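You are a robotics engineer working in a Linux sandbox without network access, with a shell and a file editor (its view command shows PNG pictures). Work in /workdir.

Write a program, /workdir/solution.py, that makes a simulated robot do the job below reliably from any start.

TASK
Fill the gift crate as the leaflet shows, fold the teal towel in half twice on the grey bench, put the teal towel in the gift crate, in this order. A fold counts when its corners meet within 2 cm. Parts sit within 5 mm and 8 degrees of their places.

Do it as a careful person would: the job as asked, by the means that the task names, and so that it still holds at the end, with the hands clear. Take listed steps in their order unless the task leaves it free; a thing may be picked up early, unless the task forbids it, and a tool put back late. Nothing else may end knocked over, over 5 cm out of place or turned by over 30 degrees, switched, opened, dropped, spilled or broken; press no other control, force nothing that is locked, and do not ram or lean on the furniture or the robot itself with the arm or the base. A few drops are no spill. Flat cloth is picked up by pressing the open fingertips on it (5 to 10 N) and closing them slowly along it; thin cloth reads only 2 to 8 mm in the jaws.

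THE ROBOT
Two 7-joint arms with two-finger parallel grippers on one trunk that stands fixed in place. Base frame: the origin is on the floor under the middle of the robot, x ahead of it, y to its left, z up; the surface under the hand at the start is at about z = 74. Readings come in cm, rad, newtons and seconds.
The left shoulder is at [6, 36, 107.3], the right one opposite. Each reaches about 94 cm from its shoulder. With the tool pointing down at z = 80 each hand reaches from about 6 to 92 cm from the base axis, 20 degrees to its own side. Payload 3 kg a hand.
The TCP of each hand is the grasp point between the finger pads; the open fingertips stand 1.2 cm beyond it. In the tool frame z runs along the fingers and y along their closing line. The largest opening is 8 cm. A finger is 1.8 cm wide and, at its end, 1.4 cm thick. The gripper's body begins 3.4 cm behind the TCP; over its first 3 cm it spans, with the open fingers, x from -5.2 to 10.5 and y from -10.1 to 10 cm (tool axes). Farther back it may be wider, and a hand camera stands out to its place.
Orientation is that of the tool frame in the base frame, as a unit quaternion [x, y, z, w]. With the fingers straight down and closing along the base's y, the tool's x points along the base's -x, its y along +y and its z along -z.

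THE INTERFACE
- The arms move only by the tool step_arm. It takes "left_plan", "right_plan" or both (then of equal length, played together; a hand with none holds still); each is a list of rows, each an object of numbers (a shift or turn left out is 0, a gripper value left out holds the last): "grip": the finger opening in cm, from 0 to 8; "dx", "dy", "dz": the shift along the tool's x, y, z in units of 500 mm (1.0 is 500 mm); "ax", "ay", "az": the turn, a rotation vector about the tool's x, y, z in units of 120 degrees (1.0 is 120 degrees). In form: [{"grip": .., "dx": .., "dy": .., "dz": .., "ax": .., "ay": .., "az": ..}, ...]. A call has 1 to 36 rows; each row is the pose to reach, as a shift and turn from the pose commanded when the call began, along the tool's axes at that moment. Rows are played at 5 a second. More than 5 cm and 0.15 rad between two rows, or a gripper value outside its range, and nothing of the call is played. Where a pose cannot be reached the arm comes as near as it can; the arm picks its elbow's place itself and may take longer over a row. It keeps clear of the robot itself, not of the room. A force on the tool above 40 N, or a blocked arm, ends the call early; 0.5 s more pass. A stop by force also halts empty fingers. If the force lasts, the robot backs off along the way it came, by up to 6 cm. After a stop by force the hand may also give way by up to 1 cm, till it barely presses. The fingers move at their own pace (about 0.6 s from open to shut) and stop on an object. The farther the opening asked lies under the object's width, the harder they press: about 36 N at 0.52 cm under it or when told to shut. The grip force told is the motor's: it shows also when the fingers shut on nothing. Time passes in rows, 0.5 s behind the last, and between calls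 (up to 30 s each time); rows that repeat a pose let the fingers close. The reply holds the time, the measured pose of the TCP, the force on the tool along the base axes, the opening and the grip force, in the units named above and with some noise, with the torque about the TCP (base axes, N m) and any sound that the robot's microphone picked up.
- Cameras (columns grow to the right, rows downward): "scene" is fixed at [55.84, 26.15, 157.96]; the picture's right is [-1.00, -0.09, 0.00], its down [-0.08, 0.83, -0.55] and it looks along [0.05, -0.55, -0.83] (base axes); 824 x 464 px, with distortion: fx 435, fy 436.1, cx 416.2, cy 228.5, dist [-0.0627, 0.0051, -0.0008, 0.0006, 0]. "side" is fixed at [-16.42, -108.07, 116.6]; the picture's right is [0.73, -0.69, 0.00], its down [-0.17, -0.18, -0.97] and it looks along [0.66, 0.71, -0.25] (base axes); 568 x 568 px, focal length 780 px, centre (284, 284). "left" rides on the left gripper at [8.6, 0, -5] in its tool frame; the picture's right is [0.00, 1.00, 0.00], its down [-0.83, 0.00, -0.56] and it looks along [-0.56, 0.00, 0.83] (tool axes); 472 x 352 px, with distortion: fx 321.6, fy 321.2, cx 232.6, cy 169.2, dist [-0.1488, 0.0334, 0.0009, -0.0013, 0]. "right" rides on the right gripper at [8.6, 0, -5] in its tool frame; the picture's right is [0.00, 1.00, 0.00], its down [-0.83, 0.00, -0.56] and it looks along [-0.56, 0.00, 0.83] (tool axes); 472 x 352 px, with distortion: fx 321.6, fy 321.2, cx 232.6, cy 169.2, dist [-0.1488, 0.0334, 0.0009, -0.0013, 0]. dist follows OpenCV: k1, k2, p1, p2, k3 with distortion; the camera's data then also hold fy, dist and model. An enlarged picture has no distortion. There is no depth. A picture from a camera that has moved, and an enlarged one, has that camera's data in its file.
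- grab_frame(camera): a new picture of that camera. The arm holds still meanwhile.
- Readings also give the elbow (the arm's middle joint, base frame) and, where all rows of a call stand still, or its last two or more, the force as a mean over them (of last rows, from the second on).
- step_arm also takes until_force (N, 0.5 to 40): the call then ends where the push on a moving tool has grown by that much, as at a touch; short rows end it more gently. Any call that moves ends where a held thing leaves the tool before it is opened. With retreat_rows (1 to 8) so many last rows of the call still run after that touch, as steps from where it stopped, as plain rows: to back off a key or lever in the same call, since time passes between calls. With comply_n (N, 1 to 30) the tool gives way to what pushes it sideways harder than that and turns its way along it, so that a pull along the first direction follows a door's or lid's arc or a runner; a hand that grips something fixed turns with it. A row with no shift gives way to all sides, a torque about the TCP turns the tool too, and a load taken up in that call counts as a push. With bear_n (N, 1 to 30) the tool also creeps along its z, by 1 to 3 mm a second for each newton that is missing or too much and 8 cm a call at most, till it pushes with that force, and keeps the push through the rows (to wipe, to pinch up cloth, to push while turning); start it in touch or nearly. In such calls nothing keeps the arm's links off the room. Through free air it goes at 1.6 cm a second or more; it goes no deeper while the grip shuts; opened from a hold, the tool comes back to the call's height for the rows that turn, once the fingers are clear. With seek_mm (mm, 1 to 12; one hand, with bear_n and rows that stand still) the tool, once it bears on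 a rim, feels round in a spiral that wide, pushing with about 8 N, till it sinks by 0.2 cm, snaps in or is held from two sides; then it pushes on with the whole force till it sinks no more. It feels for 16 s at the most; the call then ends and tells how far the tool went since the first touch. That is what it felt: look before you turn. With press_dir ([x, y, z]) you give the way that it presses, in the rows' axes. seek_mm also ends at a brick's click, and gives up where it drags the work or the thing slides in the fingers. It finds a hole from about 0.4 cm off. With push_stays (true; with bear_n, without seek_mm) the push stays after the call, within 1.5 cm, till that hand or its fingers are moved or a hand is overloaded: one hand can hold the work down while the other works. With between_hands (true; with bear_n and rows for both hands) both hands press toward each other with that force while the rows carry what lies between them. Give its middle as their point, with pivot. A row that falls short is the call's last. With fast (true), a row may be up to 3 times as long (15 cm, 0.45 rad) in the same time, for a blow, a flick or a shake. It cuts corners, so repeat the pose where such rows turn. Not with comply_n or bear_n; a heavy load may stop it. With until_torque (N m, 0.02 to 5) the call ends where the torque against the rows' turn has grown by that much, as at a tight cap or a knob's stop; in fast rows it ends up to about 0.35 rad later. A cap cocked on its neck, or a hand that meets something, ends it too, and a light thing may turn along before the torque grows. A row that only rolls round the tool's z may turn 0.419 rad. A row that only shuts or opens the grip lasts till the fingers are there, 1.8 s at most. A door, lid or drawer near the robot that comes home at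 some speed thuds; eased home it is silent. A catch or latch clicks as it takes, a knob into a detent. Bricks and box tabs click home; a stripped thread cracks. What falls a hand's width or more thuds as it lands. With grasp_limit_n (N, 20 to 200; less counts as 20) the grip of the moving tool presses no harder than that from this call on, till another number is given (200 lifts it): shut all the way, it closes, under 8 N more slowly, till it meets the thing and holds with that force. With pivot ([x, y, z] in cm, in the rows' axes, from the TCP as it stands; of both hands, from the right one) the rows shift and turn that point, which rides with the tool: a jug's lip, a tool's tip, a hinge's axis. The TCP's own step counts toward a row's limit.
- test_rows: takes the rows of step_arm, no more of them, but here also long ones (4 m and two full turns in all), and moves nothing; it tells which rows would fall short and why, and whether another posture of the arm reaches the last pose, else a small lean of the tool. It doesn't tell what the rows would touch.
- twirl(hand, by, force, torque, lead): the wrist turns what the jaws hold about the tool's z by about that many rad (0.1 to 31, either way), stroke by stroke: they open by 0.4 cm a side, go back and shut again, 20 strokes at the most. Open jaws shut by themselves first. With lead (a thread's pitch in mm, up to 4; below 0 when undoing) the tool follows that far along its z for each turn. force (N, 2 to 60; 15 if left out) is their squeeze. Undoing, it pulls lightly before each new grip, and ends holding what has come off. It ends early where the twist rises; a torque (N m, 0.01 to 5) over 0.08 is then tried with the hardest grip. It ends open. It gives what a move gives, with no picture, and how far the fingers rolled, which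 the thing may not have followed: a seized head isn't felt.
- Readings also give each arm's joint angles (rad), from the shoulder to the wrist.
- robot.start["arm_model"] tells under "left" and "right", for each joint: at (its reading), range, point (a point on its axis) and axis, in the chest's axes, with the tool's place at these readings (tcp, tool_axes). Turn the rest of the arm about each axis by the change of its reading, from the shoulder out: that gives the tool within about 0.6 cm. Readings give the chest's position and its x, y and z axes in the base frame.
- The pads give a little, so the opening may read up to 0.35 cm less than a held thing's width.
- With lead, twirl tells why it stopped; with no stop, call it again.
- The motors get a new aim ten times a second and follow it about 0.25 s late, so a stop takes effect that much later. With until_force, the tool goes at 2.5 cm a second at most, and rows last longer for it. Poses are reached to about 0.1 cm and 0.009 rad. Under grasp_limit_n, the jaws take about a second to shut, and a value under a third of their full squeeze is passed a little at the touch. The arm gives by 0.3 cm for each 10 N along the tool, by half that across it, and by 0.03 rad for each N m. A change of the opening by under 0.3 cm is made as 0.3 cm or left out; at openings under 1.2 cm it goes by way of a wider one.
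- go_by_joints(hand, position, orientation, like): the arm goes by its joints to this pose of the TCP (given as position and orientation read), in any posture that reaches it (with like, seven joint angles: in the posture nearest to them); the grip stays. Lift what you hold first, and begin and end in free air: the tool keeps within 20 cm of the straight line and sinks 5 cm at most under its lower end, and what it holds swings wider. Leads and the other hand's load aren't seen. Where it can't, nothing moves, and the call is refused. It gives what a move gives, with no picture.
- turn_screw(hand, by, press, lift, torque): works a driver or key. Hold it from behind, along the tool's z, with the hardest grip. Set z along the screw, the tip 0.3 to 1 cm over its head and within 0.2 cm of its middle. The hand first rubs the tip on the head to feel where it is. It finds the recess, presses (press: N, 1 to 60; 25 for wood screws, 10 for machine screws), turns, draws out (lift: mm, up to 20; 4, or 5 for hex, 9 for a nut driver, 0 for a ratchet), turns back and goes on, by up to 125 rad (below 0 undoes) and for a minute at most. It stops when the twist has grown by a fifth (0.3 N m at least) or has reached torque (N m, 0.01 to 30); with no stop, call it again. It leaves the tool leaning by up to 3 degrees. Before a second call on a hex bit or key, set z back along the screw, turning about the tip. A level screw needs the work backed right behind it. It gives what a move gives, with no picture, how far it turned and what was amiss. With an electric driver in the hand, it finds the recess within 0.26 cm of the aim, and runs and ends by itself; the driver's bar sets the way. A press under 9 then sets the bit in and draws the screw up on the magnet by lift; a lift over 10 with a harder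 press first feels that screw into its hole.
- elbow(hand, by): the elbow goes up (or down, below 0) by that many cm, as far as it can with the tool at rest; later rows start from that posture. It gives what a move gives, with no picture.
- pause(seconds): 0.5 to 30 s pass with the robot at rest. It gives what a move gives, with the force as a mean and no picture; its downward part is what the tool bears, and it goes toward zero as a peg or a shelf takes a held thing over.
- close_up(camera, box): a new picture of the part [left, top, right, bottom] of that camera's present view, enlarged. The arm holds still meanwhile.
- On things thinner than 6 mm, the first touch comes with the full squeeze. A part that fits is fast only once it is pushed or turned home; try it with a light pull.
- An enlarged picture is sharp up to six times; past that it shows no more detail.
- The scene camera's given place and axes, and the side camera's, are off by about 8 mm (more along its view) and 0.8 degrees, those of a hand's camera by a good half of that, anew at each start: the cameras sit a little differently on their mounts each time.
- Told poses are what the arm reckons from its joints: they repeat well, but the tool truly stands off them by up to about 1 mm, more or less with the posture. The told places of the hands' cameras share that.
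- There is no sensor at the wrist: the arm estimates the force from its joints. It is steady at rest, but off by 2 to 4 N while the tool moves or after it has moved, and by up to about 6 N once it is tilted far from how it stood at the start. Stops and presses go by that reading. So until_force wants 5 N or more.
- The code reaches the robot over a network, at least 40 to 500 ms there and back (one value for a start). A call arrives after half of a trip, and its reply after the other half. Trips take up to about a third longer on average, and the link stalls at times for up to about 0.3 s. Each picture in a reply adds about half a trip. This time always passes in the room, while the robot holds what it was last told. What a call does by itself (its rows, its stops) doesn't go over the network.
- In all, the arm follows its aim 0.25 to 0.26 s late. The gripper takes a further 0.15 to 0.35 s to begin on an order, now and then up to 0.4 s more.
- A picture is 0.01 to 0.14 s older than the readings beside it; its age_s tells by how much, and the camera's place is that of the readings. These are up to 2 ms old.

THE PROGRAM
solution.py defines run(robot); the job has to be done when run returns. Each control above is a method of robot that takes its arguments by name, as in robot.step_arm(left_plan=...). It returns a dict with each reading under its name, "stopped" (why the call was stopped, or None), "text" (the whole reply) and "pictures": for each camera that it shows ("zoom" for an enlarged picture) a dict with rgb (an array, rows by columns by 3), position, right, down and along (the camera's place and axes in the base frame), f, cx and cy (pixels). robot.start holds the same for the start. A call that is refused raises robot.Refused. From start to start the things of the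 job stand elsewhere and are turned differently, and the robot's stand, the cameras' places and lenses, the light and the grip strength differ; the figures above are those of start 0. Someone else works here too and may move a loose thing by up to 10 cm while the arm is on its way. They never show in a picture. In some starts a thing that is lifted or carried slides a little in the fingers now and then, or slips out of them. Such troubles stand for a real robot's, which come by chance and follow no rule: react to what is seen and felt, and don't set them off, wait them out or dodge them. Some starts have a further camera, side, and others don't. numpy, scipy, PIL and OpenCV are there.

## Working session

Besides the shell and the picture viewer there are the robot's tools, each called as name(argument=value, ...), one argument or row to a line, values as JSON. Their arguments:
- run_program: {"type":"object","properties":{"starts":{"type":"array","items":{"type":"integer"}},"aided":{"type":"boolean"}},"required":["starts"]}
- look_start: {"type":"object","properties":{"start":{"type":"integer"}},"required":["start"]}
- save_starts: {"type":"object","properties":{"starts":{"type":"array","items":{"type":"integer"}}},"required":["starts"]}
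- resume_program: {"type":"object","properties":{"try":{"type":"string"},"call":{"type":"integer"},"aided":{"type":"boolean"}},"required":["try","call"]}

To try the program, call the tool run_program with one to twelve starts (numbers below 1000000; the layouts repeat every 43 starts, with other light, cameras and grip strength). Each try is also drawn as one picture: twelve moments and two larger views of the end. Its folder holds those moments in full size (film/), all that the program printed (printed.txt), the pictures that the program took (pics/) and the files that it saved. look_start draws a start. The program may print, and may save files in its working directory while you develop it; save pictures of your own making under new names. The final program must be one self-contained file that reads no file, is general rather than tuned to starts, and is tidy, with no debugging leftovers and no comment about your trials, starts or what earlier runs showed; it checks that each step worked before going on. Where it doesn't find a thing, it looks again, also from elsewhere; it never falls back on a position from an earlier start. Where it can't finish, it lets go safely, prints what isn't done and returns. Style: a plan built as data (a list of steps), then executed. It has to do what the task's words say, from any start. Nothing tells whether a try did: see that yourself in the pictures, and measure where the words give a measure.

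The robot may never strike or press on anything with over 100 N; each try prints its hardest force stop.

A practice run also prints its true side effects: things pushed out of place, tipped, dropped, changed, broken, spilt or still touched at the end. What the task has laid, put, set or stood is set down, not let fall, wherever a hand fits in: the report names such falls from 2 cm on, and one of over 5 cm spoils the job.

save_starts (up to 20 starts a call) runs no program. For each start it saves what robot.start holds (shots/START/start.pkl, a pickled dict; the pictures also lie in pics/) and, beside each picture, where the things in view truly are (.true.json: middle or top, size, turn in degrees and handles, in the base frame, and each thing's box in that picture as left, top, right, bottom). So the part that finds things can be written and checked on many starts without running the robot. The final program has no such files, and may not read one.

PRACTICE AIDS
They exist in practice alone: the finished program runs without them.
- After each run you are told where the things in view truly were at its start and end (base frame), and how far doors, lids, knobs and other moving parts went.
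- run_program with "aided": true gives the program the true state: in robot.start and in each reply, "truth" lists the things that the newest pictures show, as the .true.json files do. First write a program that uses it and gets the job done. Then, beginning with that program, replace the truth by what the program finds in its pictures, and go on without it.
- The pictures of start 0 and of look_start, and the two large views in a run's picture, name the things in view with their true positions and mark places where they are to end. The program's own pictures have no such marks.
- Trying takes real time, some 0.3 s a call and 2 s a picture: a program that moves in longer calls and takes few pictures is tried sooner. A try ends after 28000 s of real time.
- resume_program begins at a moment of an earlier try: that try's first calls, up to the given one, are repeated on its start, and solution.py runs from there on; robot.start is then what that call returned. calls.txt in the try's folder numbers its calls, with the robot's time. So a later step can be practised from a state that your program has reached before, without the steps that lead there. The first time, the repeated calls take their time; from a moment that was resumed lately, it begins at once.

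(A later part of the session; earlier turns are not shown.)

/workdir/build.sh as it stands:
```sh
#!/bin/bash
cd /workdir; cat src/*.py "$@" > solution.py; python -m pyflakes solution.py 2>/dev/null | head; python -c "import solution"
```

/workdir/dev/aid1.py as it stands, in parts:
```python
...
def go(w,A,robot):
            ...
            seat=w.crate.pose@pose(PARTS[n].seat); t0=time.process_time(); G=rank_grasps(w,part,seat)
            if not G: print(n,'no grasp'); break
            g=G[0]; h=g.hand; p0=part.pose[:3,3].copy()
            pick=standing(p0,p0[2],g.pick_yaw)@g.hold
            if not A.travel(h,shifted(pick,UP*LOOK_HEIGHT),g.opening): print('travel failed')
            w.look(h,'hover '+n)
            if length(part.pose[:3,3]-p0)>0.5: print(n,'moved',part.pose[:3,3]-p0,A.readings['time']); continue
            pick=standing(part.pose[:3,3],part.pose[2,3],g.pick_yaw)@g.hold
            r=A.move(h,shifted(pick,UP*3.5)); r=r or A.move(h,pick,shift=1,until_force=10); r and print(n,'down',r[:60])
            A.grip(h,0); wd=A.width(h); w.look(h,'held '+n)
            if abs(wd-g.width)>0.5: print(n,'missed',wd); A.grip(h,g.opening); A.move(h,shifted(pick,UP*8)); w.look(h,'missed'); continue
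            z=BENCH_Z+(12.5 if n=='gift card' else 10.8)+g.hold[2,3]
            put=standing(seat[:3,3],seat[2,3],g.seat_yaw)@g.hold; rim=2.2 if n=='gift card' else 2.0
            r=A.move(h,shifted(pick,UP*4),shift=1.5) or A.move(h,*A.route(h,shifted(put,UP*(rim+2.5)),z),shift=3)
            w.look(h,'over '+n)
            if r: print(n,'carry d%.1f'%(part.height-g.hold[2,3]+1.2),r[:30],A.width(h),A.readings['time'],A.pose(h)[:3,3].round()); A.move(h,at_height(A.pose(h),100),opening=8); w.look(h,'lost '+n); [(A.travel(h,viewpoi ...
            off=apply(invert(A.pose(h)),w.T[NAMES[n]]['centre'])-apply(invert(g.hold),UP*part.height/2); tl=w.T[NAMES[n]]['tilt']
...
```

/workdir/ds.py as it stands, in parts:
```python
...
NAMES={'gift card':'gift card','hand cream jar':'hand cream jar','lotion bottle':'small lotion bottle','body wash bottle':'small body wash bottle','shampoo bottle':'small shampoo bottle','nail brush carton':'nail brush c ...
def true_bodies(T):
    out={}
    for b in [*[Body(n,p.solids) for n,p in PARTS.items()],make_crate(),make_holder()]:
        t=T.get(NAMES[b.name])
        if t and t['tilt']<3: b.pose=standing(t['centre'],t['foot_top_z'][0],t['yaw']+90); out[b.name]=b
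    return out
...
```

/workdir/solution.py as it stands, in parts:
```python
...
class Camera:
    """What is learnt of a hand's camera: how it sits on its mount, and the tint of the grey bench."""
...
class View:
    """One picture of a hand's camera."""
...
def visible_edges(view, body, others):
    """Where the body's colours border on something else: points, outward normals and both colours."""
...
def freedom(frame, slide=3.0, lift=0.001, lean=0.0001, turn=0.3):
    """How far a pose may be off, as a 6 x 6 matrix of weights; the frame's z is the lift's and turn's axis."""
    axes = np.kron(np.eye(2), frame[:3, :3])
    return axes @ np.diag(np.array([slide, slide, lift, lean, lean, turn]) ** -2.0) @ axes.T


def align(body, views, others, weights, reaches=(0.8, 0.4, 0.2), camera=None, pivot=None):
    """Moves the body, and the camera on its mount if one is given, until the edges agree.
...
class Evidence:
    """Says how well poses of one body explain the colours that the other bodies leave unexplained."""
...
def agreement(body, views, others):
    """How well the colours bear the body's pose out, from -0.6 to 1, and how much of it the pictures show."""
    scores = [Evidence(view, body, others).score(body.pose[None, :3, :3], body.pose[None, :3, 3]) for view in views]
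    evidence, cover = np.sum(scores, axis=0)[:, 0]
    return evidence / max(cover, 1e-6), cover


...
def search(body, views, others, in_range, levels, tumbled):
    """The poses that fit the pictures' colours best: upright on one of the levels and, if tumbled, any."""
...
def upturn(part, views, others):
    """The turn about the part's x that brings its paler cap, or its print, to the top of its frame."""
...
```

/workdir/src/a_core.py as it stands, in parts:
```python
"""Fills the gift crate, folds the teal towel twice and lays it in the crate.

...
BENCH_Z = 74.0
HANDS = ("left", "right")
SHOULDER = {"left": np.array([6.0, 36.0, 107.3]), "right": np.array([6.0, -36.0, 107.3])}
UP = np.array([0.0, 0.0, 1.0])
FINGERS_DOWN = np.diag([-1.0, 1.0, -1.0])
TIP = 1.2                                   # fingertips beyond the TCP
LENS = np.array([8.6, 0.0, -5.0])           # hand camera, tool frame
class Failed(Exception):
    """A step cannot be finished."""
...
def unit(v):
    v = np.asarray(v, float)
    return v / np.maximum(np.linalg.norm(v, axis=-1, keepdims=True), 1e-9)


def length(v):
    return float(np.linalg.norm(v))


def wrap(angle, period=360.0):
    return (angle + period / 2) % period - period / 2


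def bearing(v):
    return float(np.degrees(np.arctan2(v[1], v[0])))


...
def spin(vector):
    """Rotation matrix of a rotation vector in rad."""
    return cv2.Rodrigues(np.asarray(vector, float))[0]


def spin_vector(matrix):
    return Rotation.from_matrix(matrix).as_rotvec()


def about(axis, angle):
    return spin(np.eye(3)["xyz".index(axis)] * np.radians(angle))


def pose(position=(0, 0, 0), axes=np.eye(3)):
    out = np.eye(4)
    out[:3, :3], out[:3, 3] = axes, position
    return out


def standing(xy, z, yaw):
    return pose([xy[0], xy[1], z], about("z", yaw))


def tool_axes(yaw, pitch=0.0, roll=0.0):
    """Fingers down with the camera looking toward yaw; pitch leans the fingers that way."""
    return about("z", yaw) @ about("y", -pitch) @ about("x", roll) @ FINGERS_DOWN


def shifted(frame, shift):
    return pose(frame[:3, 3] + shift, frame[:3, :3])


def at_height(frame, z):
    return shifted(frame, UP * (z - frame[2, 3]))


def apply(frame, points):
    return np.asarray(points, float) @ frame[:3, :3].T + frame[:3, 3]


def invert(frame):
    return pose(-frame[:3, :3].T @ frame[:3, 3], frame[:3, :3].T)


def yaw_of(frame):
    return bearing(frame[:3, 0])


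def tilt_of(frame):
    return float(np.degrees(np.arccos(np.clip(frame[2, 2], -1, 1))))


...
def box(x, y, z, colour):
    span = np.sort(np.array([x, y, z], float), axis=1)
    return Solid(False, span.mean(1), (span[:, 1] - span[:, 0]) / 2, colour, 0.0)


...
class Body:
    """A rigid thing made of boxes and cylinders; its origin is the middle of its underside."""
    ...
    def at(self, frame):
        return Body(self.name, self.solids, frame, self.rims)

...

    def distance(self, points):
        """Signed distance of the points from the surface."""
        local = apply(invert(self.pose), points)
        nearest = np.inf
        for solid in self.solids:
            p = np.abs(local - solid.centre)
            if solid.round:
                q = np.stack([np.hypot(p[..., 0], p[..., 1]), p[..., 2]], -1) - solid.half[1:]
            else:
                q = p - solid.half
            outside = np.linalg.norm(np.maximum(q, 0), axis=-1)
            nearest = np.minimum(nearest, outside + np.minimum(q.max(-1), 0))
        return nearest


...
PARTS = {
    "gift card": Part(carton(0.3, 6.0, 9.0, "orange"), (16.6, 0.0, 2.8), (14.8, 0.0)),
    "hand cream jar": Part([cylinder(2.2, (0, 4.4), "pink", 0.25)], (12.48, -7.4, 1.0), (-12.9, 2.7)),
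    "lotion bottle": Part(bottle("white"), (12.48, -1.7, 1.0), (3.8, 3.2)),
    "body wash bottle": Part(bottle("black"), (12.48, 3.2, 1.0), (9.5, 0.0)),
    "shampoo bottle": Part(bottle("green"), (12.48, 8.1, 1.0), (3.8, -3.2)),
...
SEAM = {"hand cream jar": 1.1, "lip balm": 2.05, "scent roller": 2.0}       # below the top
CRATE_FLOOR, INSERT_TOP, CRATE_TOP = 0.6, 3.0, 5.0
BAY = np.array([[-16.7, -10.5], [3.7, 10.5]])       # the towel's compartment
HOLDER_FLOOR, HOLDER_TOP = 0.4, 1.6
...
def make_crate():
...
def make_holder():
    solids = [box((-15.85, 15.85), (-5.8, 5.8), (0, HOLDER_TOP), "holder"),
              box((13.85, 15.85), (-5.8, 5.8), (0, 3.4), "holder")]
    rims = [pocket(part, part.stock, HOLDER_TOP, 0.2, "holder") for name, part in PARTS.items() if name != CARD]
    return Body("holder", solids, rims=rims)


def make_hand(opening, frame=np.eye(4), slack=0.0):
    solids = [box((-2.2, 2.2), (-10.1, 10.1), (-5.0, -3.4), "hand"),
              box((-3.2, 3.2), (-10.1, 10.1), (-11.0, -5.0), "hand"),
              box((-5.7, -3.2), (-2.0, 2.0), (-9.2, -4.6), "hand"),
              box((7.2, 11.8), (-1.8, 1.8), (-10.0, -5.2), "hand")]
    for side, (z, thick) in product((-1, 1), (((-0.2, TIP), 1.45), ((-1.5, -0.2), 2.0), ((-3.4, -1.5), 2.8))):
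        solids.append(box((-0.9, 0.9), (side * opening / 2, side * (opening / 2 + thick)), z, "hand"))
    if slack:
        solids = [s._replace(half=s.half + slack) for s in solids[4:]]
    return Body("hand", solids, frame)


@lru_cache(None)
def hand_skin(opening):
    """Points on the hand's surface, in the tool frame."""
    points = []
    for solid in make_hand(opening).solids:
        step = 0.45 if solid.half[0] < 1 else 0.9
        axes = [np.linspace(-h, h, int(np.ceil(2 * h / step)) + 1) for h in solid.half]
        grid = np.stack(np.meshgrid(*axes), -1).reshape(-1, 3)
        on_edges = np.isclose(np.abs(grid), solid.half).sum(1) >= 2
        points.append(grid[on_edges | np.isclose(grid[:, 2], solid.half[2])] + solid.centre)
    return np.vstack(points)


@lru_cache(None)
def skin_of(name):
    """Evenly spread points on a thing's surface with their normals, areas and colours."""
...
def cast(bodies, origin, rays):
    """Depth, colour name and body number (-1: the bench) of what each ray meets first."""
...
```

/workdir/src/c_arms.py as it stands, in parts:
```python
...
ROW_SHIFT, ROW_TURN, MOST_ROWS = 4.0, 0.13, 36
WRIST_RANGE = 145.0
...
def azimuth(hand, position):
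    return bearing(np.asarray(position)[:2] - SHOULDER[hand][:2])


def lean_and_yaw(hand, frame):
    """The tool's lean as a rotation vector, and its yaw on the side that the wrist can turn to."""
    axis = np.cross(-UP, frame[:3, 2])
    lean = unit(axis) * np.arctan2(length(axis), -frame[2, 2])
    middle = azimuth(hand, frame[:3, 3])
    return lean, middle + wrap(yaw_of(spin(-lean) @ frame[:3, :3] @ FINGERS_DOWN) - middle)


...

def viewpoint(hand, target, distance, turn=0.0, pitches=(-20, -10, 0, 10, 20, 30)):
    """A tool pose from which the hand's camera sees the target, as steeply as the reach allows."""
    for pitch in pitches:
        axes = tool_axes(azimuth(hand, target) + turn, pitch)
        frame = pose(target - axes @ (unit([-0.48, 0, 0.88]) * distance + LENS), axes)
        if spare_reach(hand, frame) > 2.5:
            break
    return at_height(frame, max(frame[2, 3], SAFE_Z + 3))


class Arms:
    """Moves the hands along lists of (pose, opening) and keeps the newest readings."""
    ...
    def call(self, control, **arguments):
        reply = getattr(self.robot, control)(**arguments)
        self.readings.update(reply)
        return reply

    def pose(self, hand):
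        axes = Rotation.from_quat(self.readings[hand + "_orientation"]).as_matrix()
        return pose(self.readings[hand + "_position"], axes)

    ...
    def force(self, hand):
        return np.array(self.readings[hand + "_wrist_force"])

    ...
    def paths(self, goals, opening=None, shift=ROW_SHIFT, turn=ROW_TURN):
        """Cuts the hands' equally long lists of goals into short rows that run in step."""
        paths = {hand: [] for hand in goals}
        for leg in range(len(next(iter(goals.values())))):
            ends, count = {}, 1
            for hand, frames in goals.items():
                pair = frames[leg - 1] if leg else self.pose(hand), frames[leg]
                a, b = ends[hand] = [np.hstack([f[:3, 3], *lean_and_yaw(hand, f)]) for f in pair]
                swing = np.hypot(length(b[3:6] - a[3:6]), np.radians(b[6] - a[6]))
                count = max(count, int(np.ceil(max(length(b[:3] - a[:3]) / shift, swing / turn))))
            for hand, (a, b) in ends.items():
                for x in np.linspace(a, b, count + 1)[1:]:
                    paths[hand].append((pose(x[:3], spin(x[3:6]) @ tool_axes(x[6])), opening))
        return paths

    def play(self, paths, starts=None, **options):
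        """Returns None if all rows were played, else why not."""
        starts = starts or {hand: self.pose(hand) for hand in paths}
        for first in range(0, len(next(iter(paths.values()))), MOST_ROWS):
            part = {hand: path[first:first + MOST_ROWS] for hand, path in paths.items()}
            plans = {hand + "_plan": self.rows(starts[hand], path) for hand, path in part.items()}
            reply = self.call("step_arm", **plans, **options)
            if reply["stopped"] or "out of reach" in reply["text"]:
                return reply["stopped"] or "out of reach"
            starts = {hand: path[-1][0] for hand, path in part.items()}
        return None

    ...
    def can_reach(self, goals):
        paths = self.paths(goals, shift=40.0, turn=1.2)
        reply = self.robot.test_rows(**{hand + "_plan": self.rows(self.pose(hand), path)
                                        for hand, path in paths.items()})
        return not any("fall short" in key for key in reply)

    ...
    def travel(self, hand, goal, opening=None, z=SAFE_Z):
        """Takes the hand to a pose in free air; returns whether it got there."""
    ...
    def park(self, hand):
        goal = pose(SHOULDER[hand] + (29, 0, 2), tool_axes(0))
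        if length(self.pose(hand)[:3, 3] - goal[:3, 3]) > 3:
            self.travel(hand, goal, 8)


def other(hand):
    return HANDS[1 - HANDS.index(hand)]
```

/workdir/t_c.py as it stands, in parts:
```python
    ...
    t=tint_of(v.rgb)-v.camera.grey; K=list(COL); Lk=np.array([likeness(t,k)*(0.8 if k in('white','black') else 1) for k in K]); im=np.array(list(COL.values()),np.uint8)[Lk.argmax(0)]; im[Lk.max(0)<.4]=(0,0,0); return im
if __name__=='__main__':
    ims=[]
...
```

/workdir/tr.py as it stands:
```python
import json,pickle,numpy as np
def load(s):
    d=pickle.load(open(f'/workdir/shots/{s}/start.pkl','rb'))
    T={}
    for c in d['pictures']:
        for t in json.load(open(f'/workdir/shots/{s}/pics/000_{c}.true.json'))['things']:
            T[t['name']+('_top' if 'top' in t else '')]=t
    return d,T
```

```bash
cd /workdir && python - <<'E'
s=open('src/a_core.py').read()
a=s.index('@lru_cache(None)\ndef hand_skin'); b=s.index('@lru_cache(None)\ndef skin_of')
s=s[:a]+'''@lru_cache(None)
def hand_skin(opening):
    """Points on the faces of the hand that can lead a move, in the tool frame."""
    points = []
    for solid in make_hand(opening).solids:
        step = 0.45 if solid.half[0] < 1 else 1.0 if solid.centre[2] > -11 else 1.8
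        axes = [np.linspace(-h, h, int(np.ceil(2 * h / step)) + 1) for h in solid.half]
        grid = np.stack(np.meshgrid(*axes), -1).reshape(-1, 3)
        leading = np.isclose(np.abs(grid[:, 0]), solid.half[0]) | np.isclose(grid[:, 2], solid.half[2])
        points.append(grid[leading] + solid.centre)
    return np.vstack(points)


'''+s[b:]
s=s.replace('''              box((7.2, 11.8), (-1.8, 1.8), (-10.0, -5.2), "hand")]''','''              box((7.2, 11.8), (-1.8, 1.8), (-10.0, -5.2), "hand"),
              box((-4.5, 4.5), (-4.5, 4.5), (-20.0, -11.0), "hand")]''').replace("for s in solids[4:]]","for s in solids[5:]]")
s=s.replace('''def apply(frame, points):
    return np.asarray(points, float) @ frame[:3, :3].T + frame[:3, 3]
''','''def apply(frame, points):
    return np.asarray(points, float) @ frame[:3, :3].T + frame[:3, 3]


def apply_each(frames, points):
    return points @ frames[:, :3, :3].transpose(0, 2, 1) + frames[:, None, :3, 3]
''')
s=s.replace('''    def distance(self, points):''','''    def turned(self, axes):
        """The pose after a turn about the middle, given in the body's own axes."""
        return self.pose @ pose(UP * self.height / 2, axes) @ pose(-UP * self.height / 2)

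    def distance(self, points):''')
open('src/a_core.py','w').write(s)

s=open('src/c_arms.py').read()
a=s.index('def lean_and_yaw'); b=s.index('def viewpoint')
s=s[:a]+'''def twist(hand, tools):
    """The yaw of the tool poses, counted from the direction in which the arm reaches."""
    way, axes = tools[..., :2, 3] - SHOULDER[hand][:2], tools[..., :3, :3] @ FINGERS_DOWN
    yaw = np.arctan2(axes[..., 1, 0] - axes[..., 0, 1], axes[..., 0, 0] + axes[..., 1, 1])
    return wrap(np.degrees(yaw - np.arctan2(way[..., 1], way[..., 0])))


def wrist(hand, tools):
    """Where the wrist is for the tool poses: it stands off the tool's axis toward the shoulder."""
    fingers = tools[..., :3, 2]
    flange = tools[..., :3, 3] - 20.7 * fingers
    way = flange - SHOULDER[hand]
    return flange - 8.8 * unit(way - (way * fingers).sum(-1, keepdims=True) * fingers)


def spare_reach(hand, tools):
    """How much farther the arm could stretch at the tool poses; below 0 it cannot get there."""
    spare = 71.9 - np.linalg.norm(wrist(hand, tools) - SHOULDER[hand], axis=-1)
    return np.where(np.abs(twist(hand, tools)) > WRIST_RANGE, -10.0, spare)


def coordinates(hand, tool):
    """Position, lean as a rotation vector, and yaw on the side that the wrist can turn to."""
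    axis = np.cross(-UP, tool[:3, 2])
    lean = unit(axis) * np.arctan2(length(axis), -tool[2, 2])
    return np.r_[tool[:3, 3], lean, azimuth(hand, tool[:3, 3]) + twist(hand, tool)]


def between(hand, start, goal, count):
    """So many poses on the way to the goal, which is the last."""
    steps = np.linspace(coordinates(hand, start), coordinates(hand, goal), count + 1)[1:]
    return [pose(x[:3], spin(x[3:6]) @ tool_axes(x[6])) for x in steps]


def row_count(hand, start, goal, shift, turn):
    step = coordinates(hand, goal) - coordinates(hand, start)
    swing = np.hypot(length(step[3:6]), np.radians(step[6]))
    return max(1, int(np.ceil(max(length(step[:3]) / shift, swing / turn))))


'''+s[b:]
a=s.index('        paths = {hand: [] for hand in goals}'); b=s.index('    def play(')
s=s[:a]+'''        paths = {hand: [] for hand in goals}
        for leg in range(len(next(iter(goals.values())))):
            ends = {hand: (frames[leg - 1] if leg else self.pose(hand), frames[leg]) for hand, frames in goals.items()}
            count = max(row_count(hand, *pair, shift, turn) for hand, pair in ends.items())
            for hand, pair in ends.items():
                paths[hand] += [(frame, opening) for frame in between(hand, *pair, count)]
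        return paths

'''+s[b:]
s=s.replace('''def viewpoint(hand, target, distance, turn=0.0, pitches=(-20, -10, 0, 10, 20, 30)):
    """A tool pose from which the hand's camera sees the target, as steeply as the reach allows."""
    for pitch in pitches:''','''def viewpoint(hand, target, distance, turn=0.0, steepest=-20):
    """A tool pose from which the hand's camera sees the target, as steeply as the reach allows."""
    for pitch in range(steepest, 31, 10):''')
open('src/c_arms.py','w').write(s)
E
cat > src/d_world.py <<'E'
# ---------------------------------------------------------------- what stands where

SEARCH_LEVELS = (0.0, HOLDER_FLOOR, 1.0, HOLDER_TOP, INSERT_TOP)


class World:
    """The things on the bench as they were last seen, and the ways of looking for them."""

    def __init__(self, arms):
        self.arms, self.cameras = arms, {hand: Camera() for hand in HANDS}
        self.crate, self.holder = make_crate(), make_holder()
        self.parts = {name: Body(name, part.solids) for name, part in PARTS.items()}
        self.packed, self.misses, self.packer = set(), [], None

    def bodies(self, but=None):
        things = (self.crate, self.holder, *self.parts.values())
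        return [body for body in things if body.pose is not None and not (but and body.name == but.name)]

    def bench(self):
        """A frame under the crate's middle whose x points to the back of the bench."""
        yaw, place = yaw_of(self.crate.pose), self.crate.pose[:3, 3]
        yaw += 180 * (abs(wrap(yaw - bearing(place))) > 90)
        if self.holder.pose is not None:
            yaw += wrap(yaw_of(self.holder.pose) - yaw, 180) / 2
        return standing(place, BENCH_Z, yaw)

    def leaflet(self):
        """A leaning board in front of where the leaflet stands, behind the crate and the holder."""
        bench = self.bench()
        back = max(apply(invert(bench) @ body.pose, [(-end, 0, 0), (end, 0, 0)])[:, 0].max()
                   for body, end in ((self.crate, 17.3), (self.holder, 16.0)) if body.pose is not None)
        board = box((0, 20), (-62, 28), (0, 33), "bench")
        return Body("leaflet", [board], bench @ pose((back + 3.0, 0, 0), about("y", 36)))

    def on_bench(self, origin, rays):
        """Which rays meet the part of the bench where the job's things can be."""
        hits = origin + rays * (BENCH_Z - origin[2]) / np.minimum(rays[:, 2:], -1e-3)
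        x, y, _ = apply(invert(self.bench()), hits).T
        return (np.abs(x) < 34) & (np.abs(y) < 65)

    def seat(self, part):
        return self.crate.pose @ pose(PARTS[part.name].seat)

    def is_seated(self, part):
        off = invert(self.seat(part)) @ part.pose
        turned = 0 if part.round else abs(wrap(yaw_of(off), 180))
        return length(off[:2, 3]) < 0.6 and abs(off[2, 3]) < 0.45 and max(tilt_of(off), turned) < 7

    def note(self, part):
        """Parts in their places ride with the crate from now on."""
        self.packed.discard(part.name)
        if self.is_seated(part):
            self.packed.add(part.name)
            part.pose = self.seat(part)

    def put_crate(self, frame):
        self.crate.pose = frame
        for name in self.packed:
            self.parts[name].pose = self.seat(self.parts[name])

    # ------------------------------------------------------------ looking

    def look(self, hand):
        picture = self.arms.call("grab_frame", camera=hand)["pictures"][hand]
        return View(picture, self.cameras[hand], self.arms.pose(hand), self.arms.width(hand))

    def look_around(self, hand, target, distance, turns, steepest=-20):
        views = []
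        for turn in turns:
            self.arms.travel(hand, viewpoint(hand, target, distance, turn, steepest))
            views.append(self.look(hand))
        return views

    def survey(self):
        """Finds the crate, the holder and the parts."""
        for reach, side, pitch in ((44, 22, -8), (46, 16, 15), (34, 30, -20)):
            views = []
            for hand, y in zip(HANDS, (side, -side)):
                self.arms.travel(hand, pose((reach, y, 114), tool_axes(0, pitch)), 8)
                views.append(self.look(hand))
            if self.find_crate(views):
                middle = apply(self.bench(), (0, -11, 0))
                self.packer = min(HANDS, key=lambda hand: length(middle - SHOULDER[hand]))
                self.arms.park(other(self.packer))
                if self.calibrate(self.packer, views):
                    break
        else:
            raise Failed("the crate was not found")
        self.take_stock()

    def find_crate(self, views):
        found = search(self.crate, views, [], lambda origin, rays: 1, [0.0], False)
        if found and found[0][1] > 50 * len(views):
            self.put_crate(found[0][0])
            return True
        return False

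    def calibrate(self, hand, earlier=()):
        """Learns how the hand's camera sits on its mount from views of the crate."""
        camera, middle = self.cameras[hand], self.crate.pose[:3, 3] + UP * 3
        views = self.look_around(hand, middle, 38, (-65, 0, 65))
        views += self.look_around(hand, apply(self.bench(), (0, -16, 4)), 42, (35, -35)) * (hand == self.packer)
        earlier = [view for view in earlier if view.camera is camera]
        for chosen in (views + earlier, views):
            camera.mount = np.zeros(6)
            share = align(self.crate, chosen, self.bodies(self.crate), freedom(self.crate.pose),
                          (2, 1, 0.5, 0.25, 0.25), camera)
            self.put_crate(self.crate.pose)
            camera.calibrated = share > 0.65
            if camera.calibrated or not self.find_crate(views):
                break
        return camera.calibrated

    def follow_crate(self, views):
        """Brings the crate's pose up to date if it is near where it was."""
        crate = self.crate.at(self.crate.pose)
        share = align(crate, views, self.bodies(crate), freedom(crate.pose, slide=0.5, turn=0.03))
        if share > 0.4:
            self.put_crate(crate.pose)
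        return share > 0.4

    def relocate_crate(self, hand):
        for distance, turns in ((40, (-30, 30)), (52, (-50, 0, 50))):
            views = self.look_around(hand, self.crate.pose[:3, 3], distance, turns)
            if self.follow_crate(views) or (self.find_crate(views) and self.follow_crate(views)):
                return views
        raise Failed("the crate was not found again")

    def find_holder(self, views):
        """Tries the poses that pairs of parts in their pockets would give the holder."""
        loose = [part for part in self.parts.values() if part.pose is not None and part.name not in self.packed]
        stock = np.array([(*PARTS[part.name].stock, 0) for part in loose])
        seen = np.array([(*part.pose[:2, 3], BENCH_Z) for part in loose])
        guesses = []
        for a, b in combinations(range(len(loose)), 2):
            axes = about("z", bearing(seen[b] - seen[a]) - bearing(stock[b] - stock[a]))
            frame = pose((seen[a] + seen[b] - axes @ (stock[a] + stock[b])) / 2, axes)
            guesses.append((np.minimum(np.linalg.norm(apply(frame, stock) - seen, axis=1), 1.5).sum(), frame))
        frames = [frame for _, frame in sorted(guesses, key=lambda guess: guess[0])[:2]]
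        best = 0.3
        for frame in frames + [self.holder.pose] * (self.holder.pose is not None):
            holder = self.holder.at(frame)
            share = align(holder, views, self.bodies(holder), freedom(frame, slide=0.7, turn=0.05))
            if share > best:
                best, self.holder.pose = share, holder.pose

    def take_stock(self):
        """Finds the parts that stand to the right of the crate; the least colourful ones come last."""
        views = self.look_around(self.packer, apply(self.bench(), (0, -22, 4)), 42, (-35, 35))
        order = sorted(self.parts.values(), key=lambda part: {"black": 1, "white": 2}.get(part.solids[0].colour, 0))
        for part in order:
            self.find(part, views, False)
        self.find_holder(views)
        for part in order:
            if part.pose is None or self.fit(part, views) < 0.4:
                self.locate(part)

    def levels(self, part):
        """The heights on which the part can stand where it is."""
        foot = np.append(part.pose[:2, 3], BENCH_Z + 0.3)
        if self.crate.distance(foot) < 0:
            return CRATE_FLOOR, PARTS[part.name].seat[2], INSERT_TOP
        if self.holder.pose is None:
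            return 0.0, HOLDER_FLOOR
        return (HOLDER_FLOOR, HOLDER_TOP) if self.holder.distance(foot) < 0 else (0.0,)

    def fit(self, part, views):
        """Aligns the part freely, then stands it on its level if it is all but upright."""
        others = self.bodies(part)
        share = align(part, views, others, freedom(part.pose, 1.0, 1.0, 0.1, 0.2), (0.6, 0.3, 0.2))
        level = BENCH_Z + min(self.levels(part), key=lambda z: abs(BENCH_Z + z - part.pose[2, 3]))
        if tilt_of(part.pose) < 6 and abs(part.pose[2, 3] - level) < 0.6:
            upright = part.at(standing(part.middle, level, yaw_of(part.pose)))
            upright_share = align(upright, views, others, freedom(upright.pose), (0.3, 0.2))
            if upright_share > share - 0.08:
                part.pose, share = upright.pose, upright_share
        return share

    def find(self, part, views, tumbled):
        """Searches the views for the part; a tumbled one may lie in any way."""
        others, best, tried = self.bodies(part), 0.0, []
        found = search(part, views, others, self.on_bench, SEARCH_LEVELS if tumbled else self.stock_levels, tumbled)
        for frame, score in found:
            if score < 0.4 * found[0][1] or any(np.abs(frame - old)[:3, 2:].max() < 0.25 for old in tried):
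                continue
            tried.append(frame)
            trial = part.at(frame)
            share = self.fit(trial, views)
            if tumbled and len(part.solids) == 1:
                trial.pose = trial.turned(about("x", upturn(trial, views, others)))
                share = self.fit(trial, views)
            colours, cover = agreement(trial, views, others)
            quality = share ** 2 * (colours + 0.4) * cover ** 0.5
            if share > 0.4 and quality > best:
                best, part.pose = quality, trial.pose
        if best:
            self.note(part)
        return best > 0

    stock_levels = (0.0, HOLDER_FLOOR)

    def confirm(self, part, views):
        """Refines the part's pose and says whether it still is where it was."""
        trial, free = part.at(part.pose), tilt_of(part.pose) > 0.01
        weights = freedom(part.pose, 0.3, 0.001 + 0.15 * free, 0.0001 + 0.03 * free, 0.06)
        if align(trial, views, self.bodies(part), weights) < 0.5 or length(trial.middle - part.middle) > 0.8:
            return False
        part.pose = trial.pose
        return True

    def locate(self, part):
        """Looks for the part round its last place, then farther off, and checks its neighbours too."""
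        bench = self.bench()
        near = apply(bench, (0, -22, 3)) if part.pose is None else np.append(part.middle[:2], BENCH_Z + 3)
        elsewhere = [apply(bench, (x, y, 2)) for x, y in ((0, -26), (-4, 0), (0, 24), (0, -46), (16, -12))]
        self.packed.discard(part.name)
        for spot, distance in [(near, 32)] + [(spot, 46) for spot in elsewhere]:
            for _ in range(2):
                views = self.look_around(self.packer, spot, distance, (-60, 60), 0)
                views += self.look_around(self.packer, spot, distance, (0,))
                self.review(views, part)
                if not self.find(part, views, True):
                    break
                if distance < 40 and length(part.middle - spot) < 9:
                    return
                spot, distance = part.middle, 32
        raise Failed(f"the {part.name} was not found")

    def review(self, views, sought):
        """Checks the other things that the views show."""
        def shown(body):
            return sum(len(visible_edges(view, body, self.bodies(body))[0]) for view in views)

        if shown(self.crate) > 300 and not self.follow_crate(views):
            self.relocate_crate(self.packer)
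        for part in self.parts.values():
            if part is not sought and part.pose is not None and part.name not in self.packed:
                if shown(part) > 30 and not self.confirm(part, views):
                    self.find(part, views, True)
        self.find_holder(views)


E
cat > src/e_pack.py <<'E'
# ---------------------------------------------------------------- planning grasps

Grip = namedtuple("Grip", "width holds costs")                  # holds: tool poses in the part's frame
Station = namedtuple("Station", "frames costs extra_opening")   # poses that the part may have
Move = namedtuple("Move", "cost width hold start goal")
PICK_PLAY, RELEASE_PLAY = 1.2, 0.7          # how much wider than the part the fingers open
DROPS = (0.0, 0.4, 0.8, 1.15)               # where the fingers do not fit, the pocket guides the last bit
MOST_LEAN = 62.0


class Relief:
    """The heights of the things on the bench, widened by several margins."""

    CELL, SPAN, MARGINS = 0.15, 51.0, (1, 3, 6, 40)

    def __init__(self, bodies, centre):
        self.corner = centre[:2] - self.SPAN
        steps = np.arange(0, 2 * self.SPAN, self.CELL)
        grid = np.stack(np.meshgrid(steps, steps, [BENCH_Z], indexing="ij"), -1).reshape(-1, 3) + (*self.corner, 0)
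        eye = np.append(centre[:2], 1e5)
        rays = unit(grid - eye)
        heights = (eye[2] + cast(bodies, eye, rays)[0] * rays[:, 2]).reshape(len(steps), -1).astype(np.float32)
        kernels = [cv2.getStructuringElement(cv2.MORPH_ELLIPSE, (2 * m + 1, 2 * m + 1)) for m in self.MARGINS]
        self.maps = np.array([cv2.dilate(heights, kernel) for kernel in kernels])

    def gaps(self, points, margin):
        """How high the points are above the map with this number."""
        cells = np.clip((points[..., :2] - self.corner) / self.CELL + 0.5, 0, self.maps.shape[1] - 1).astype(np.int32)
        return points[..., 2] - self.maps[margin][cells[..., 0], cells[..., 1]]

    def crowding(self, tools, opening):
        """The cost of how near the hand comes to things at the tool poses."""
        skin = hand_skin(opening)
        points, finger = apply_each(tools, skin), skin[:, 2] > -3.39
        near = self.gaps(points, 1)
        blocked = np.minimum(self.gaps(points[:, finger], 0).min(1), near[:, ~finger].min(1)) < -0.02
        return np.where(blocked, np.inf, 1.0 * (near.min(1) < 0.25) + 0.4 * (self.gaps(points, 2).min(1) < 0.55))


def faces_of(part):
    """The pairs of faces that the pads can press: frame (closing along y), width, half sizes, cost."""
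    (thick, wide, _), tall = part.half, part.height / 2
    if len(part.solids) > 1:
        return [(pose(UP * 3.3), 3.2, 0.25, 3.1, 0.0), (pose(UP * 8.0), 2.2, 0.25, 0.8, 0.3)]
    middle = pose(UP * tall)
    if part.round:
        faces, end = [(middle, 2 * wide, 0.25, tall, 0.0)], (0.8 * wide, 0.8 * wide)
    else:
        faces, end = [(middle, 2 * wide, thick, tall, 0.25 * (thick > 0.5)),
                      (middle @ pose(axes=about("z", 90)), 2 * thick, wide, tall, 1.0 * (thick < 0.5))], (thick, wide)
    if part.height < 7:
        faces += [(middle @ pose(axes=about("x", way)), part.height, *end, 0.0) for way in (-90, 90)]
    return faces


@lru_cache(None)
def grips_of(name):
    """All ways to have the part between the pads; deep holds with much contact are cheap."""
    pad = np.array(list(product(np.linspace(-0.9, 0.9, 13), [0], np.linspace(-0.8, TIP, 14))))
    grips = []
    for frame, width, across, along, cost in faces_of(Body(name, PARTS[name].solids)):
        sideways = [u * side for u in (0.35, 0.7, 1.05, 1.35, 2.0) for side in (-1, 1) if u < across + 1.25]
        holds, costs = [], []
        for pitch, u in product(range(-180, 180, 9), [0.0, *sideways]):
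            ring = np.array([pose((u, 0, v), tool_axes(0, pitch)) for v in np.arange(along + 0.3, -along - 0.4, -0.3)])
            x, _, z = np.moveaxis(apply_each(ring, pad), -1, 0)
            touch = (np.abs(x) <= across) & (np.abs(z) <= along)
            depth = np.minimum(along - np.where(touch, z, 9).min(1), along + np.where(touch, z, -9).max(1))
            contact = touch.mean(1) / min(1, across / 0.9)
            firm = (contact > 0.08) & (depth > min(0.9, along))
            if PARTS[name].solids[0].round:
                firm &= (np.where(touch, x, 9).min(1) < -0.1) & (np.where(touch, x, -9).max(1) > 0.1)
            total = cost + 0.5 * np.maximum(3 - depth, 0) ** 2 + 0.15 * np.maximum(4.3 - depth, 0) + 0.4 * abs(u)
            holds.append(frame @ ring[firm])
            costs.append((total + 3 * np.maximum(0.6 - contact, 0))[firm])
        grips.append(Grip(width, np.vstack(holds), np.concatenate(costs)))
    return grips


def posture_costs(world, relief, tools):
    """The cost of leaning, twisting and stretching the arm for the tool poses."""
    hand, costs = world.packer, np.full(tools.shape[:-2], np.inf)
    usable = (-tools[..., 2, 2] > np.cos(np.radians(MOST_LEAN))) & (np.abs(tools[..., 2, 1]) < 0.4)
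    tools = tools[usable]
    lean = np.degrees(np.arccos(np.clip(-tools[:, 2, 2], -1, 1)))
    spare = np.minimum(spare_reach(hand, tools), spare_reach(hand, pose(UP * 9) @ tools))
    cost = (lean / 55) ** 2 + lean / 120 + (twist(hand, tools) / 150) ** 2 + np.maximum(2 - spare, 0) / 3
    cost += 5 * np.abs(tools[:, 2, 1])
    for miss in world.misses:
        off = np.abs(tools - miss)
        cost += 2.0 * (off[:, :3, :3].max((1, 2)) < 0.25) * (off[:, :3, 3].max(1) < 2.5)
    costs[usable] = np.where((spare > 0.6) & (relief.gaps(wrist(hand, tools), 3) > 7.5), cost, np.inf)
    return costs


def cheapest_move(world, relief, part, stations):
    """The hold that serves all the stations best, with the part's pose at the first and the last."""
    best, shape = Move(np.inf, *[None] * 4), part.at(np.eye(4))
    for grip in grips_of(part.name):
        level = [np.abs(s.frames[:, 2, :3] @ grip.holds[:, :3, 1:3]).min(1)[:, 0] < 0.4 for s in stations]
        holds, prices = grip.holds[np.all(level, axis=0)], grip.costs[np.all(level, axis=0)]
        tables = [posture_costs(world, relief, s.frames @ holds[:, None]) + s.costs for s in stations]
        bounds = prices + sum(table.min(1) for table in tables)
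        skin = hand_skin(grip.width + 0.55)
        skin = skin[(np.abs(skin[:, 1]) < 5) & (skin[:, 2] > -11)]
        order = np.argsort(bounds)
        for batch in np.array_split(order, len(order) // 16 + 1):
            batch = batch[bounds[batch] < best.cost - 0.02]
            if not len(batch):
                break
            totals = np.where(shape.distance(apply_each(holds[batch], skin)).min(1) > 0.25, prices[batch], np.inf)
            choices = []
            for station, table in zip(stations, tables):
                costs = table[batch]
                row, column = np.nonzero(costs + totals[:, None] < best.cost)
                opening = min(8.0, grip.width + station.extra_opening)
                costs[row, column] += relief.crowding(station.frames[column] @ holds[batch][row], opening)
                totals = totals + costs.min(1)
                choices.append(station.frames[costs.argmin(1)])
            k = totals.argmin()
            if totals[k] < best.cost:
                best = Move(totals[k], grip.width, holds[batch][k], choices[0][k], choices[-1][k])
    return best


def like_poses(part, frame):
    """The poses in which the part looks the same."""
    if part.round and 1 < tilt_of(frame) < 179:
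        level = unit(np.cross(UP, frame[:3, 2]))
        frame = pose(frame[:3, 3], np.column_stack([np.cross(level, frame[:3, 2]), level, frame[:3, 2]]))
    return [frame @ pose(axes=about("z", turn)) for turn in range(0, 360, 15 if part.round else 180)]


def resting_places(world, relief, part):
    """Free spots near the part where it can be set down and taken anew: standing, and lying."""
    bench = world.bench()
    spots = [apply(bench, (x, y, 0)) for x, y in product((-9, -3, 3), (-42, -36, -30, -24, -18, 18))]
    spots = [spot for spot in spots if relief.gaps(spot, 3) > -0.1 and spot is not None]
    spots = sorted(spots, key=lambda spot: length(spot - part.middle) + 30 * (apply(invert(bench), spot)[1] > 0))[:2]
    bay = apply(world.crate.pose, (*BAY.mean(0), CRATE_FLOOR))
    upright = [standing(spot, spot[2], yaw_of(world.crate.pose) + turn)
               for spot, turn in product([*spots, bay], range(0, 360, 30)) if relief.gaps(spot, 3) > -0.1]
    lying = []
    for spot, turn, (side, rise) in product(spots, (-25, 0, 25), ((0, 0), (90, 1), (180, 0), (270, 1))):
        axes = about("z", azimuth(world.packer, spot) + turn) @ about("y", -90) @ about("z", side)
        if part.half[0] > 0.5 or not rise:
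            lying.append(pose(spot + UP * part.half[rise], axes) @ pose(-UP * part.height / 2))
    return upright, lying


def plan_move(world, part):
    """The next move of the part, and whether it goes straight into its place."""
    relief = Relief([*world.bodies(part), world.leaflet()], apply(world.bench(), (0, -12, 0)))
    here = Station(np.array(like_poses(part, part.pose)), 0.0, PICK_PLAY)
    seats = like_poses(part, world.seat(part))
    there = Station(np.array([shifted(seat, UP * drop) for drop in DROPS for seat in seats]),
                    1.5 * np.repeat(DROPS, len(seats)), RELEASE_PLAY)
    move, direct = cheapest_move(world, relief, part, [here, there]), True
    last_move = cheapest_move(world, relief, part, [there]).cost
    for frames, later in zip(resting_places(world, relief, part), (last_move + 3, last_move + 9)):
        if frames and move.cost > later + 1:
            frames = np.array(frames)
            ways = np.linalg.norm(frames[:, :3, 3] - part.pose[:3, 3], axis=1)
            detour = cheapest_move(world, relief, part, [here, Station(frames, later + ways / 40, PICK_PLAY)])
            if detour.cost < move.cost:
                move, direct = detour, False
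    return move, direct, relief


def low_route(world, relief, part, hold, goal):
    """Tool poses that take the held part to above the goal, as low as the things on the way allow."""
    hand, start = world.packer, world.arms.pose(world.packer)
    load = apply(invert(hold), skin_of(part.name)[0])
    count = max(2, row_count(hand, start, goal, 1.5, ROW_TURN))
    straight = np.array([start, *between(hand, start, goal, count)])
    way = np.append((goal - start)[:2, 3], 0)
    routes = []
    for bulge in (0, -0.2, 0.2, -0.4, 0.4):
        tools = straight.copy()
        tools[:, :3, 3] += np.outer(np.sin(np.linspace(0, np.pi, count + 1)), np.cross(UP, way)) * bulge
        tools[:, 2, 3] += np.maximum(1.8 - relief.gaps(apply_each(tools, load), 2).min(1),
                                     1.0 - relief.gaps(apply_each(tools, hand_skin(8.0)), 2).min(1))
        z = np.maximum.reduce([np.pad(tools[:, 2, 3], 1, "edge")[k:k + count + 1] for k in range(3)])
        tools[:, 2, 3] = np.minimum(np.maximum.accumulate(z), np.maximum.accumulate(z[::-1])[::-1])
        short = np.maximum(0.5 - spare_reach(hand, tools).min(), 0)
        routes.append((tools[:, 2, 3].mean() + 4 * abs(bulge) + 50 * short, tools))
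    tools = min(routes, key=lambda route: route[0])[1]
    return [*tools[:-1:2], tools[-1]]


# ---------------------------------------------------------------- filling the crate

LOOK_HEIGHT = 8.0                           # above the grasp, where the part is in mid picture
POCKET_DEPTH = 2.2


def best_slide(world, part, view, slides):
    """How far the picture shows the part above its supposed pose."""
    places = part.pose[:3, 3] + np.outer(slides, UP)
    scores, _ = Evidence(view, part, world.bodies(part)).score(np.tile(part.pose[:3, :3], (len(slides), 1, 1)), places)
    return slides[np.argmax(scores)]


def pick_up(world, part, move):
    """Takes the part; returns its hold, or None."""
    arms, hand = world.arms, world.packer
    opening, part.pose = min(8.0, move.width + PICK_PLAY), move.start
    tools = [part.pose @ move.hold, move.goal @ move.hold]
    if not arms.travel(hand, shifted(tools[0], UP * LOOK_HEIGHT), opening):
        world.misses.append(tools[0])
        return None
    if not world.confirm(part, [world.look(hand)]):
        world.locate(part)
        return None
    tools[0] = part.pose @ move.hold
    way = [tools[0], shifted(tools[0], UP * 6), shifted(tools[1], UP * 6), tools[1]]
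    for tool, frames in zip(tools, (way[:1], way)):
        if not arms.can_reach({hand: frames}):
            world.misses.append(tool)
            return None
    back = unit(UP - tools[0][2, 1] * tools[0][:3, 1])
    if not arms.move(hand, shifted(tools[0], back * 5)):
        arms.move(hand, shifted(tools[0], -back * 0.2 * (part.height < 0)), shift=1.0, until_force=10)
    if length((arms.pose(hand) - tools[0])[:3, 3]) < 0.5:
        arms.grip(hand, 0)
        if abs(arms.width(hand) - move.width) < 0.5:
            return invert(part.pose) @ pose(arms.pose(hand)[:3, 3], tools[0][:3, :3])
    world.misses.append(tools[0])
    let_go(world, opening)
    world.locate(part)
    return None


def let_go(world, opening):
    arms, hand = world.arms, world.packer
    tool = arms.pose(hand)
    back = unit(UP - tool[2, 1] * tool[:3, 1])
    arms.grip(hand, min(8.0, opening))
    arms.move(hand, shifted(tool, back * 3), shifted(tool, back * 3 + UP * 6), shift=2.0)


def measure_hold(world, part, hold, view):
    """The hold after the part may have slid or tipped in the fingers."""
    tool = world.arms.pose(world.packer)
    part.pose, others = tool @ invert(hold), world.bodies(part)
    axes = np.kron(np.eye(2), tool[:3, :3])
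    weights = axes @ np.diag(np.array([0.3, 0.05, 0.5, 0.005, 0.04, 0.005]) ** -2.0) @ axes.T
    slide, fits = best_slide(world, part, view, np.arange(-3.6, 0.5, 0.2)), []
    for start, doubt in ((0.0, 0.0), (slide, 0.05)):
        trial = part.at(shifted(part.pose, UP * start))
        fits.append((align(trial, [view], others, weights, pivot=tool[:3, 3]) - doubt, trial.pose))
    share, frame = max(fits, key=lambda fit: fit[0])
    if share > 0.45:
        part.pose = frame
    return invert(part.pose) @ tool


def bring(world, relief, part, move, hold, direct):
    """Carries the part to its goal and lowers it; returns False if it was lost on the way."""
    arms, hand = world.arms, world.packer
    anchor = world.crate.pose
    drop = move.goal[2, 3] - world.seat(part)[2, 3] if direct else 0.0
    depth = POCKET_DEPTH if direct else 0.0

    def landing():
        carried = world.crate.pose @ invert(anchor) if direct else np.eye(4)
        return shifted(carried @ move.goal @ hold, -UP * drop)

    def still_held():
        part.pose = arms.pose(hand) @ invert(hold)
        return arms.width(hand) > min(move.width - 1.3, 1.5)

    for attempt in range(4):
        route = low_route(world, relief, part, hold, landing())
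        route.append(at_height(landing(), max(route[-1][2, 3], landing()[2, 3] + depth + 2.3)))
        rise = min(route[0][2, 3], arms.pose(hand)[2, 3] + 4)
        stopped = arms.move(hand, at_height(arms.pose(hand), rise), shift=1.5) or arms.move(hand, *route, shift=3.2)
        if not still_held():
            return False
        view = world.look(hand)
        hold = measure_hold(world, part, hold, view)
        if stopped:
            continue
        if direct and not world.follow_crate([view]) and attempt == 0:
            part.pose = None
            world.relocate_crate(hand)
            relief = Relief([*world.bodies(part), world.leaflet()], apply(world.bench(), (0, -12, 0)))
            continue
        if not arms.move(hand, at_height(landing(), arms.pose(hand)[2, 3]), shifted(landing(), UP * (depth + 0.8))):
            arms.move(hand, shifted(landing(), UP * (drop or -0.8)), shift=0.5, until_force=8)
        if still_held() and direct and arms.pose(hand)[2, 3] > landing()[2, 3] + 1.45:
            arms.call("step_arm", **{hand + "_plan": [{}] * 3}, bear_n=10, seek_mm=4,
                      press_dir=(-arms.pose(hand)[2, :3]).tolist())
        if not still_held() or arms.pose(hand)[2, 3] < landing()[2, 3] + 1.45:
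            break
    return still_held()


def pack(world, name):
    """Moves the part until it is seen in its place."""
    part, world.misses = world.parts[name], []
    for _ in range(12):
        if name in world.packed:
            return
        move, direct, relief = plan_move(world, part)
        if move.hold is None:
            raise Failed(f"the {name} cannot be taken where it lies")
        hold = pick_up(world, part, move)
        if hold is None:
            continue
        arrived = bring(world, relief, part, move, hold, direct)
        let_go(world, move.width + (RELEASE_PLAY if direct else PICK_PLAY))
        if arrived:
            part.pose = world.seat(part) if direct else move.goal
            view = world.look(world.packer)
            if abs(best_slide(world, part, view, np.arange(-1, 3, 0.2))) < 0.7 and world.confirm(part, [view]):
                world.note(part)
                if direct == (name in world.packed):
                    continue
        world.locate(part)
    raise Failed(f"the {name} does not go into its place")


E
cat > src/z_run.py <<'E'
# ---------------------------------------------------------------- the plan

Step = namedtuple("Step", "goal action arguments")
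PLAN = [
    Step("find the things", World.survey, ()),
    *(Step(f"put the {name} in its place", pack, (name,)) for name in PARTS),
]


def run(robot):
    world = World(Arms(robot))
    for number, step in enumerate(PLAN):
        try:
            step.action(world, *step.arguments)
        except (Failed, robot.Refused) as trouble:
            print(f"Stopped: {trouble}. Not done: " + "; ".join(left.goal for left in PLAN[number:]))
            break
    for hand in HANDS:
        world.arms.park(hand)
E
cat > mock.py <<'E'
"""Kinematic mock: python mock.py start [drop spec]"""
import sys,time,numpy as np,cv2,pickle
import solution as S
from solution import *
from ds import true_bodies,NAMES
from tr import load
COL={'red':(170,40,40),'pink':(200,130,170),'purple':(90,50,150),'blue':(50,110,170),'green':(25,95,55),'insert':(75,105,78),'yellow':(190,175,60),'cap':(190,170,115),'wood':(180,145,100),'orange':(190,100,45),'white':(215,215,215),'black':(35,35,35),'holder':(105,105,108),'bench':(165,165,165),'hand':(45,45,45),'teal':(50,150,150)}
class Mock:
    class Refused(Exception): pass
    def __init__(s,n,falls={}):
        st,T=load(n); s.start=st; s.B=true_bodies(T); s.falls=dict(falls); s.t=0; s.held=None; s.calls=0; s.pics=[]
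        A=Arms(s); s.P={h:A.pose(h) for h in HANDS}; s.W={h:8. for h in HANDS}; s.pic0=st['pictures']['left']; s.rng=np.random.default_rng(n)
    def reply(s,stopped=None,text=''):
        s.calls+=1; r=dict(stopped=stopped,text=text,time=s.t,pictures={})
        for h in HANDS: r.update({h+'_position':s.P[h][:3,3].tolist(),h+'_orientation':Rotation.from_matrix(s.P[h][:3,:3]).as_quat().tolist(),h+'_width':s.W[h],h+'_wrist_force':[0,0,0]})
        return r
    def goal(s,base,row): return base@pose(np.array([row.get(k,0) for k in('dx','dy','dz')])*50,spin(np.array([row.get(k,0) for k in('ax','ay','az')])*np.radians(120)))
    def test_rows(s,**k):
        for h in HANDS:
            for row in k.get(h+'_plan',[]):
                assert len(k[h+'_plan'])<=36
                if spare_reach(h,s.goal(s.P[h],row))<0: return {'rows that would fall short':1}
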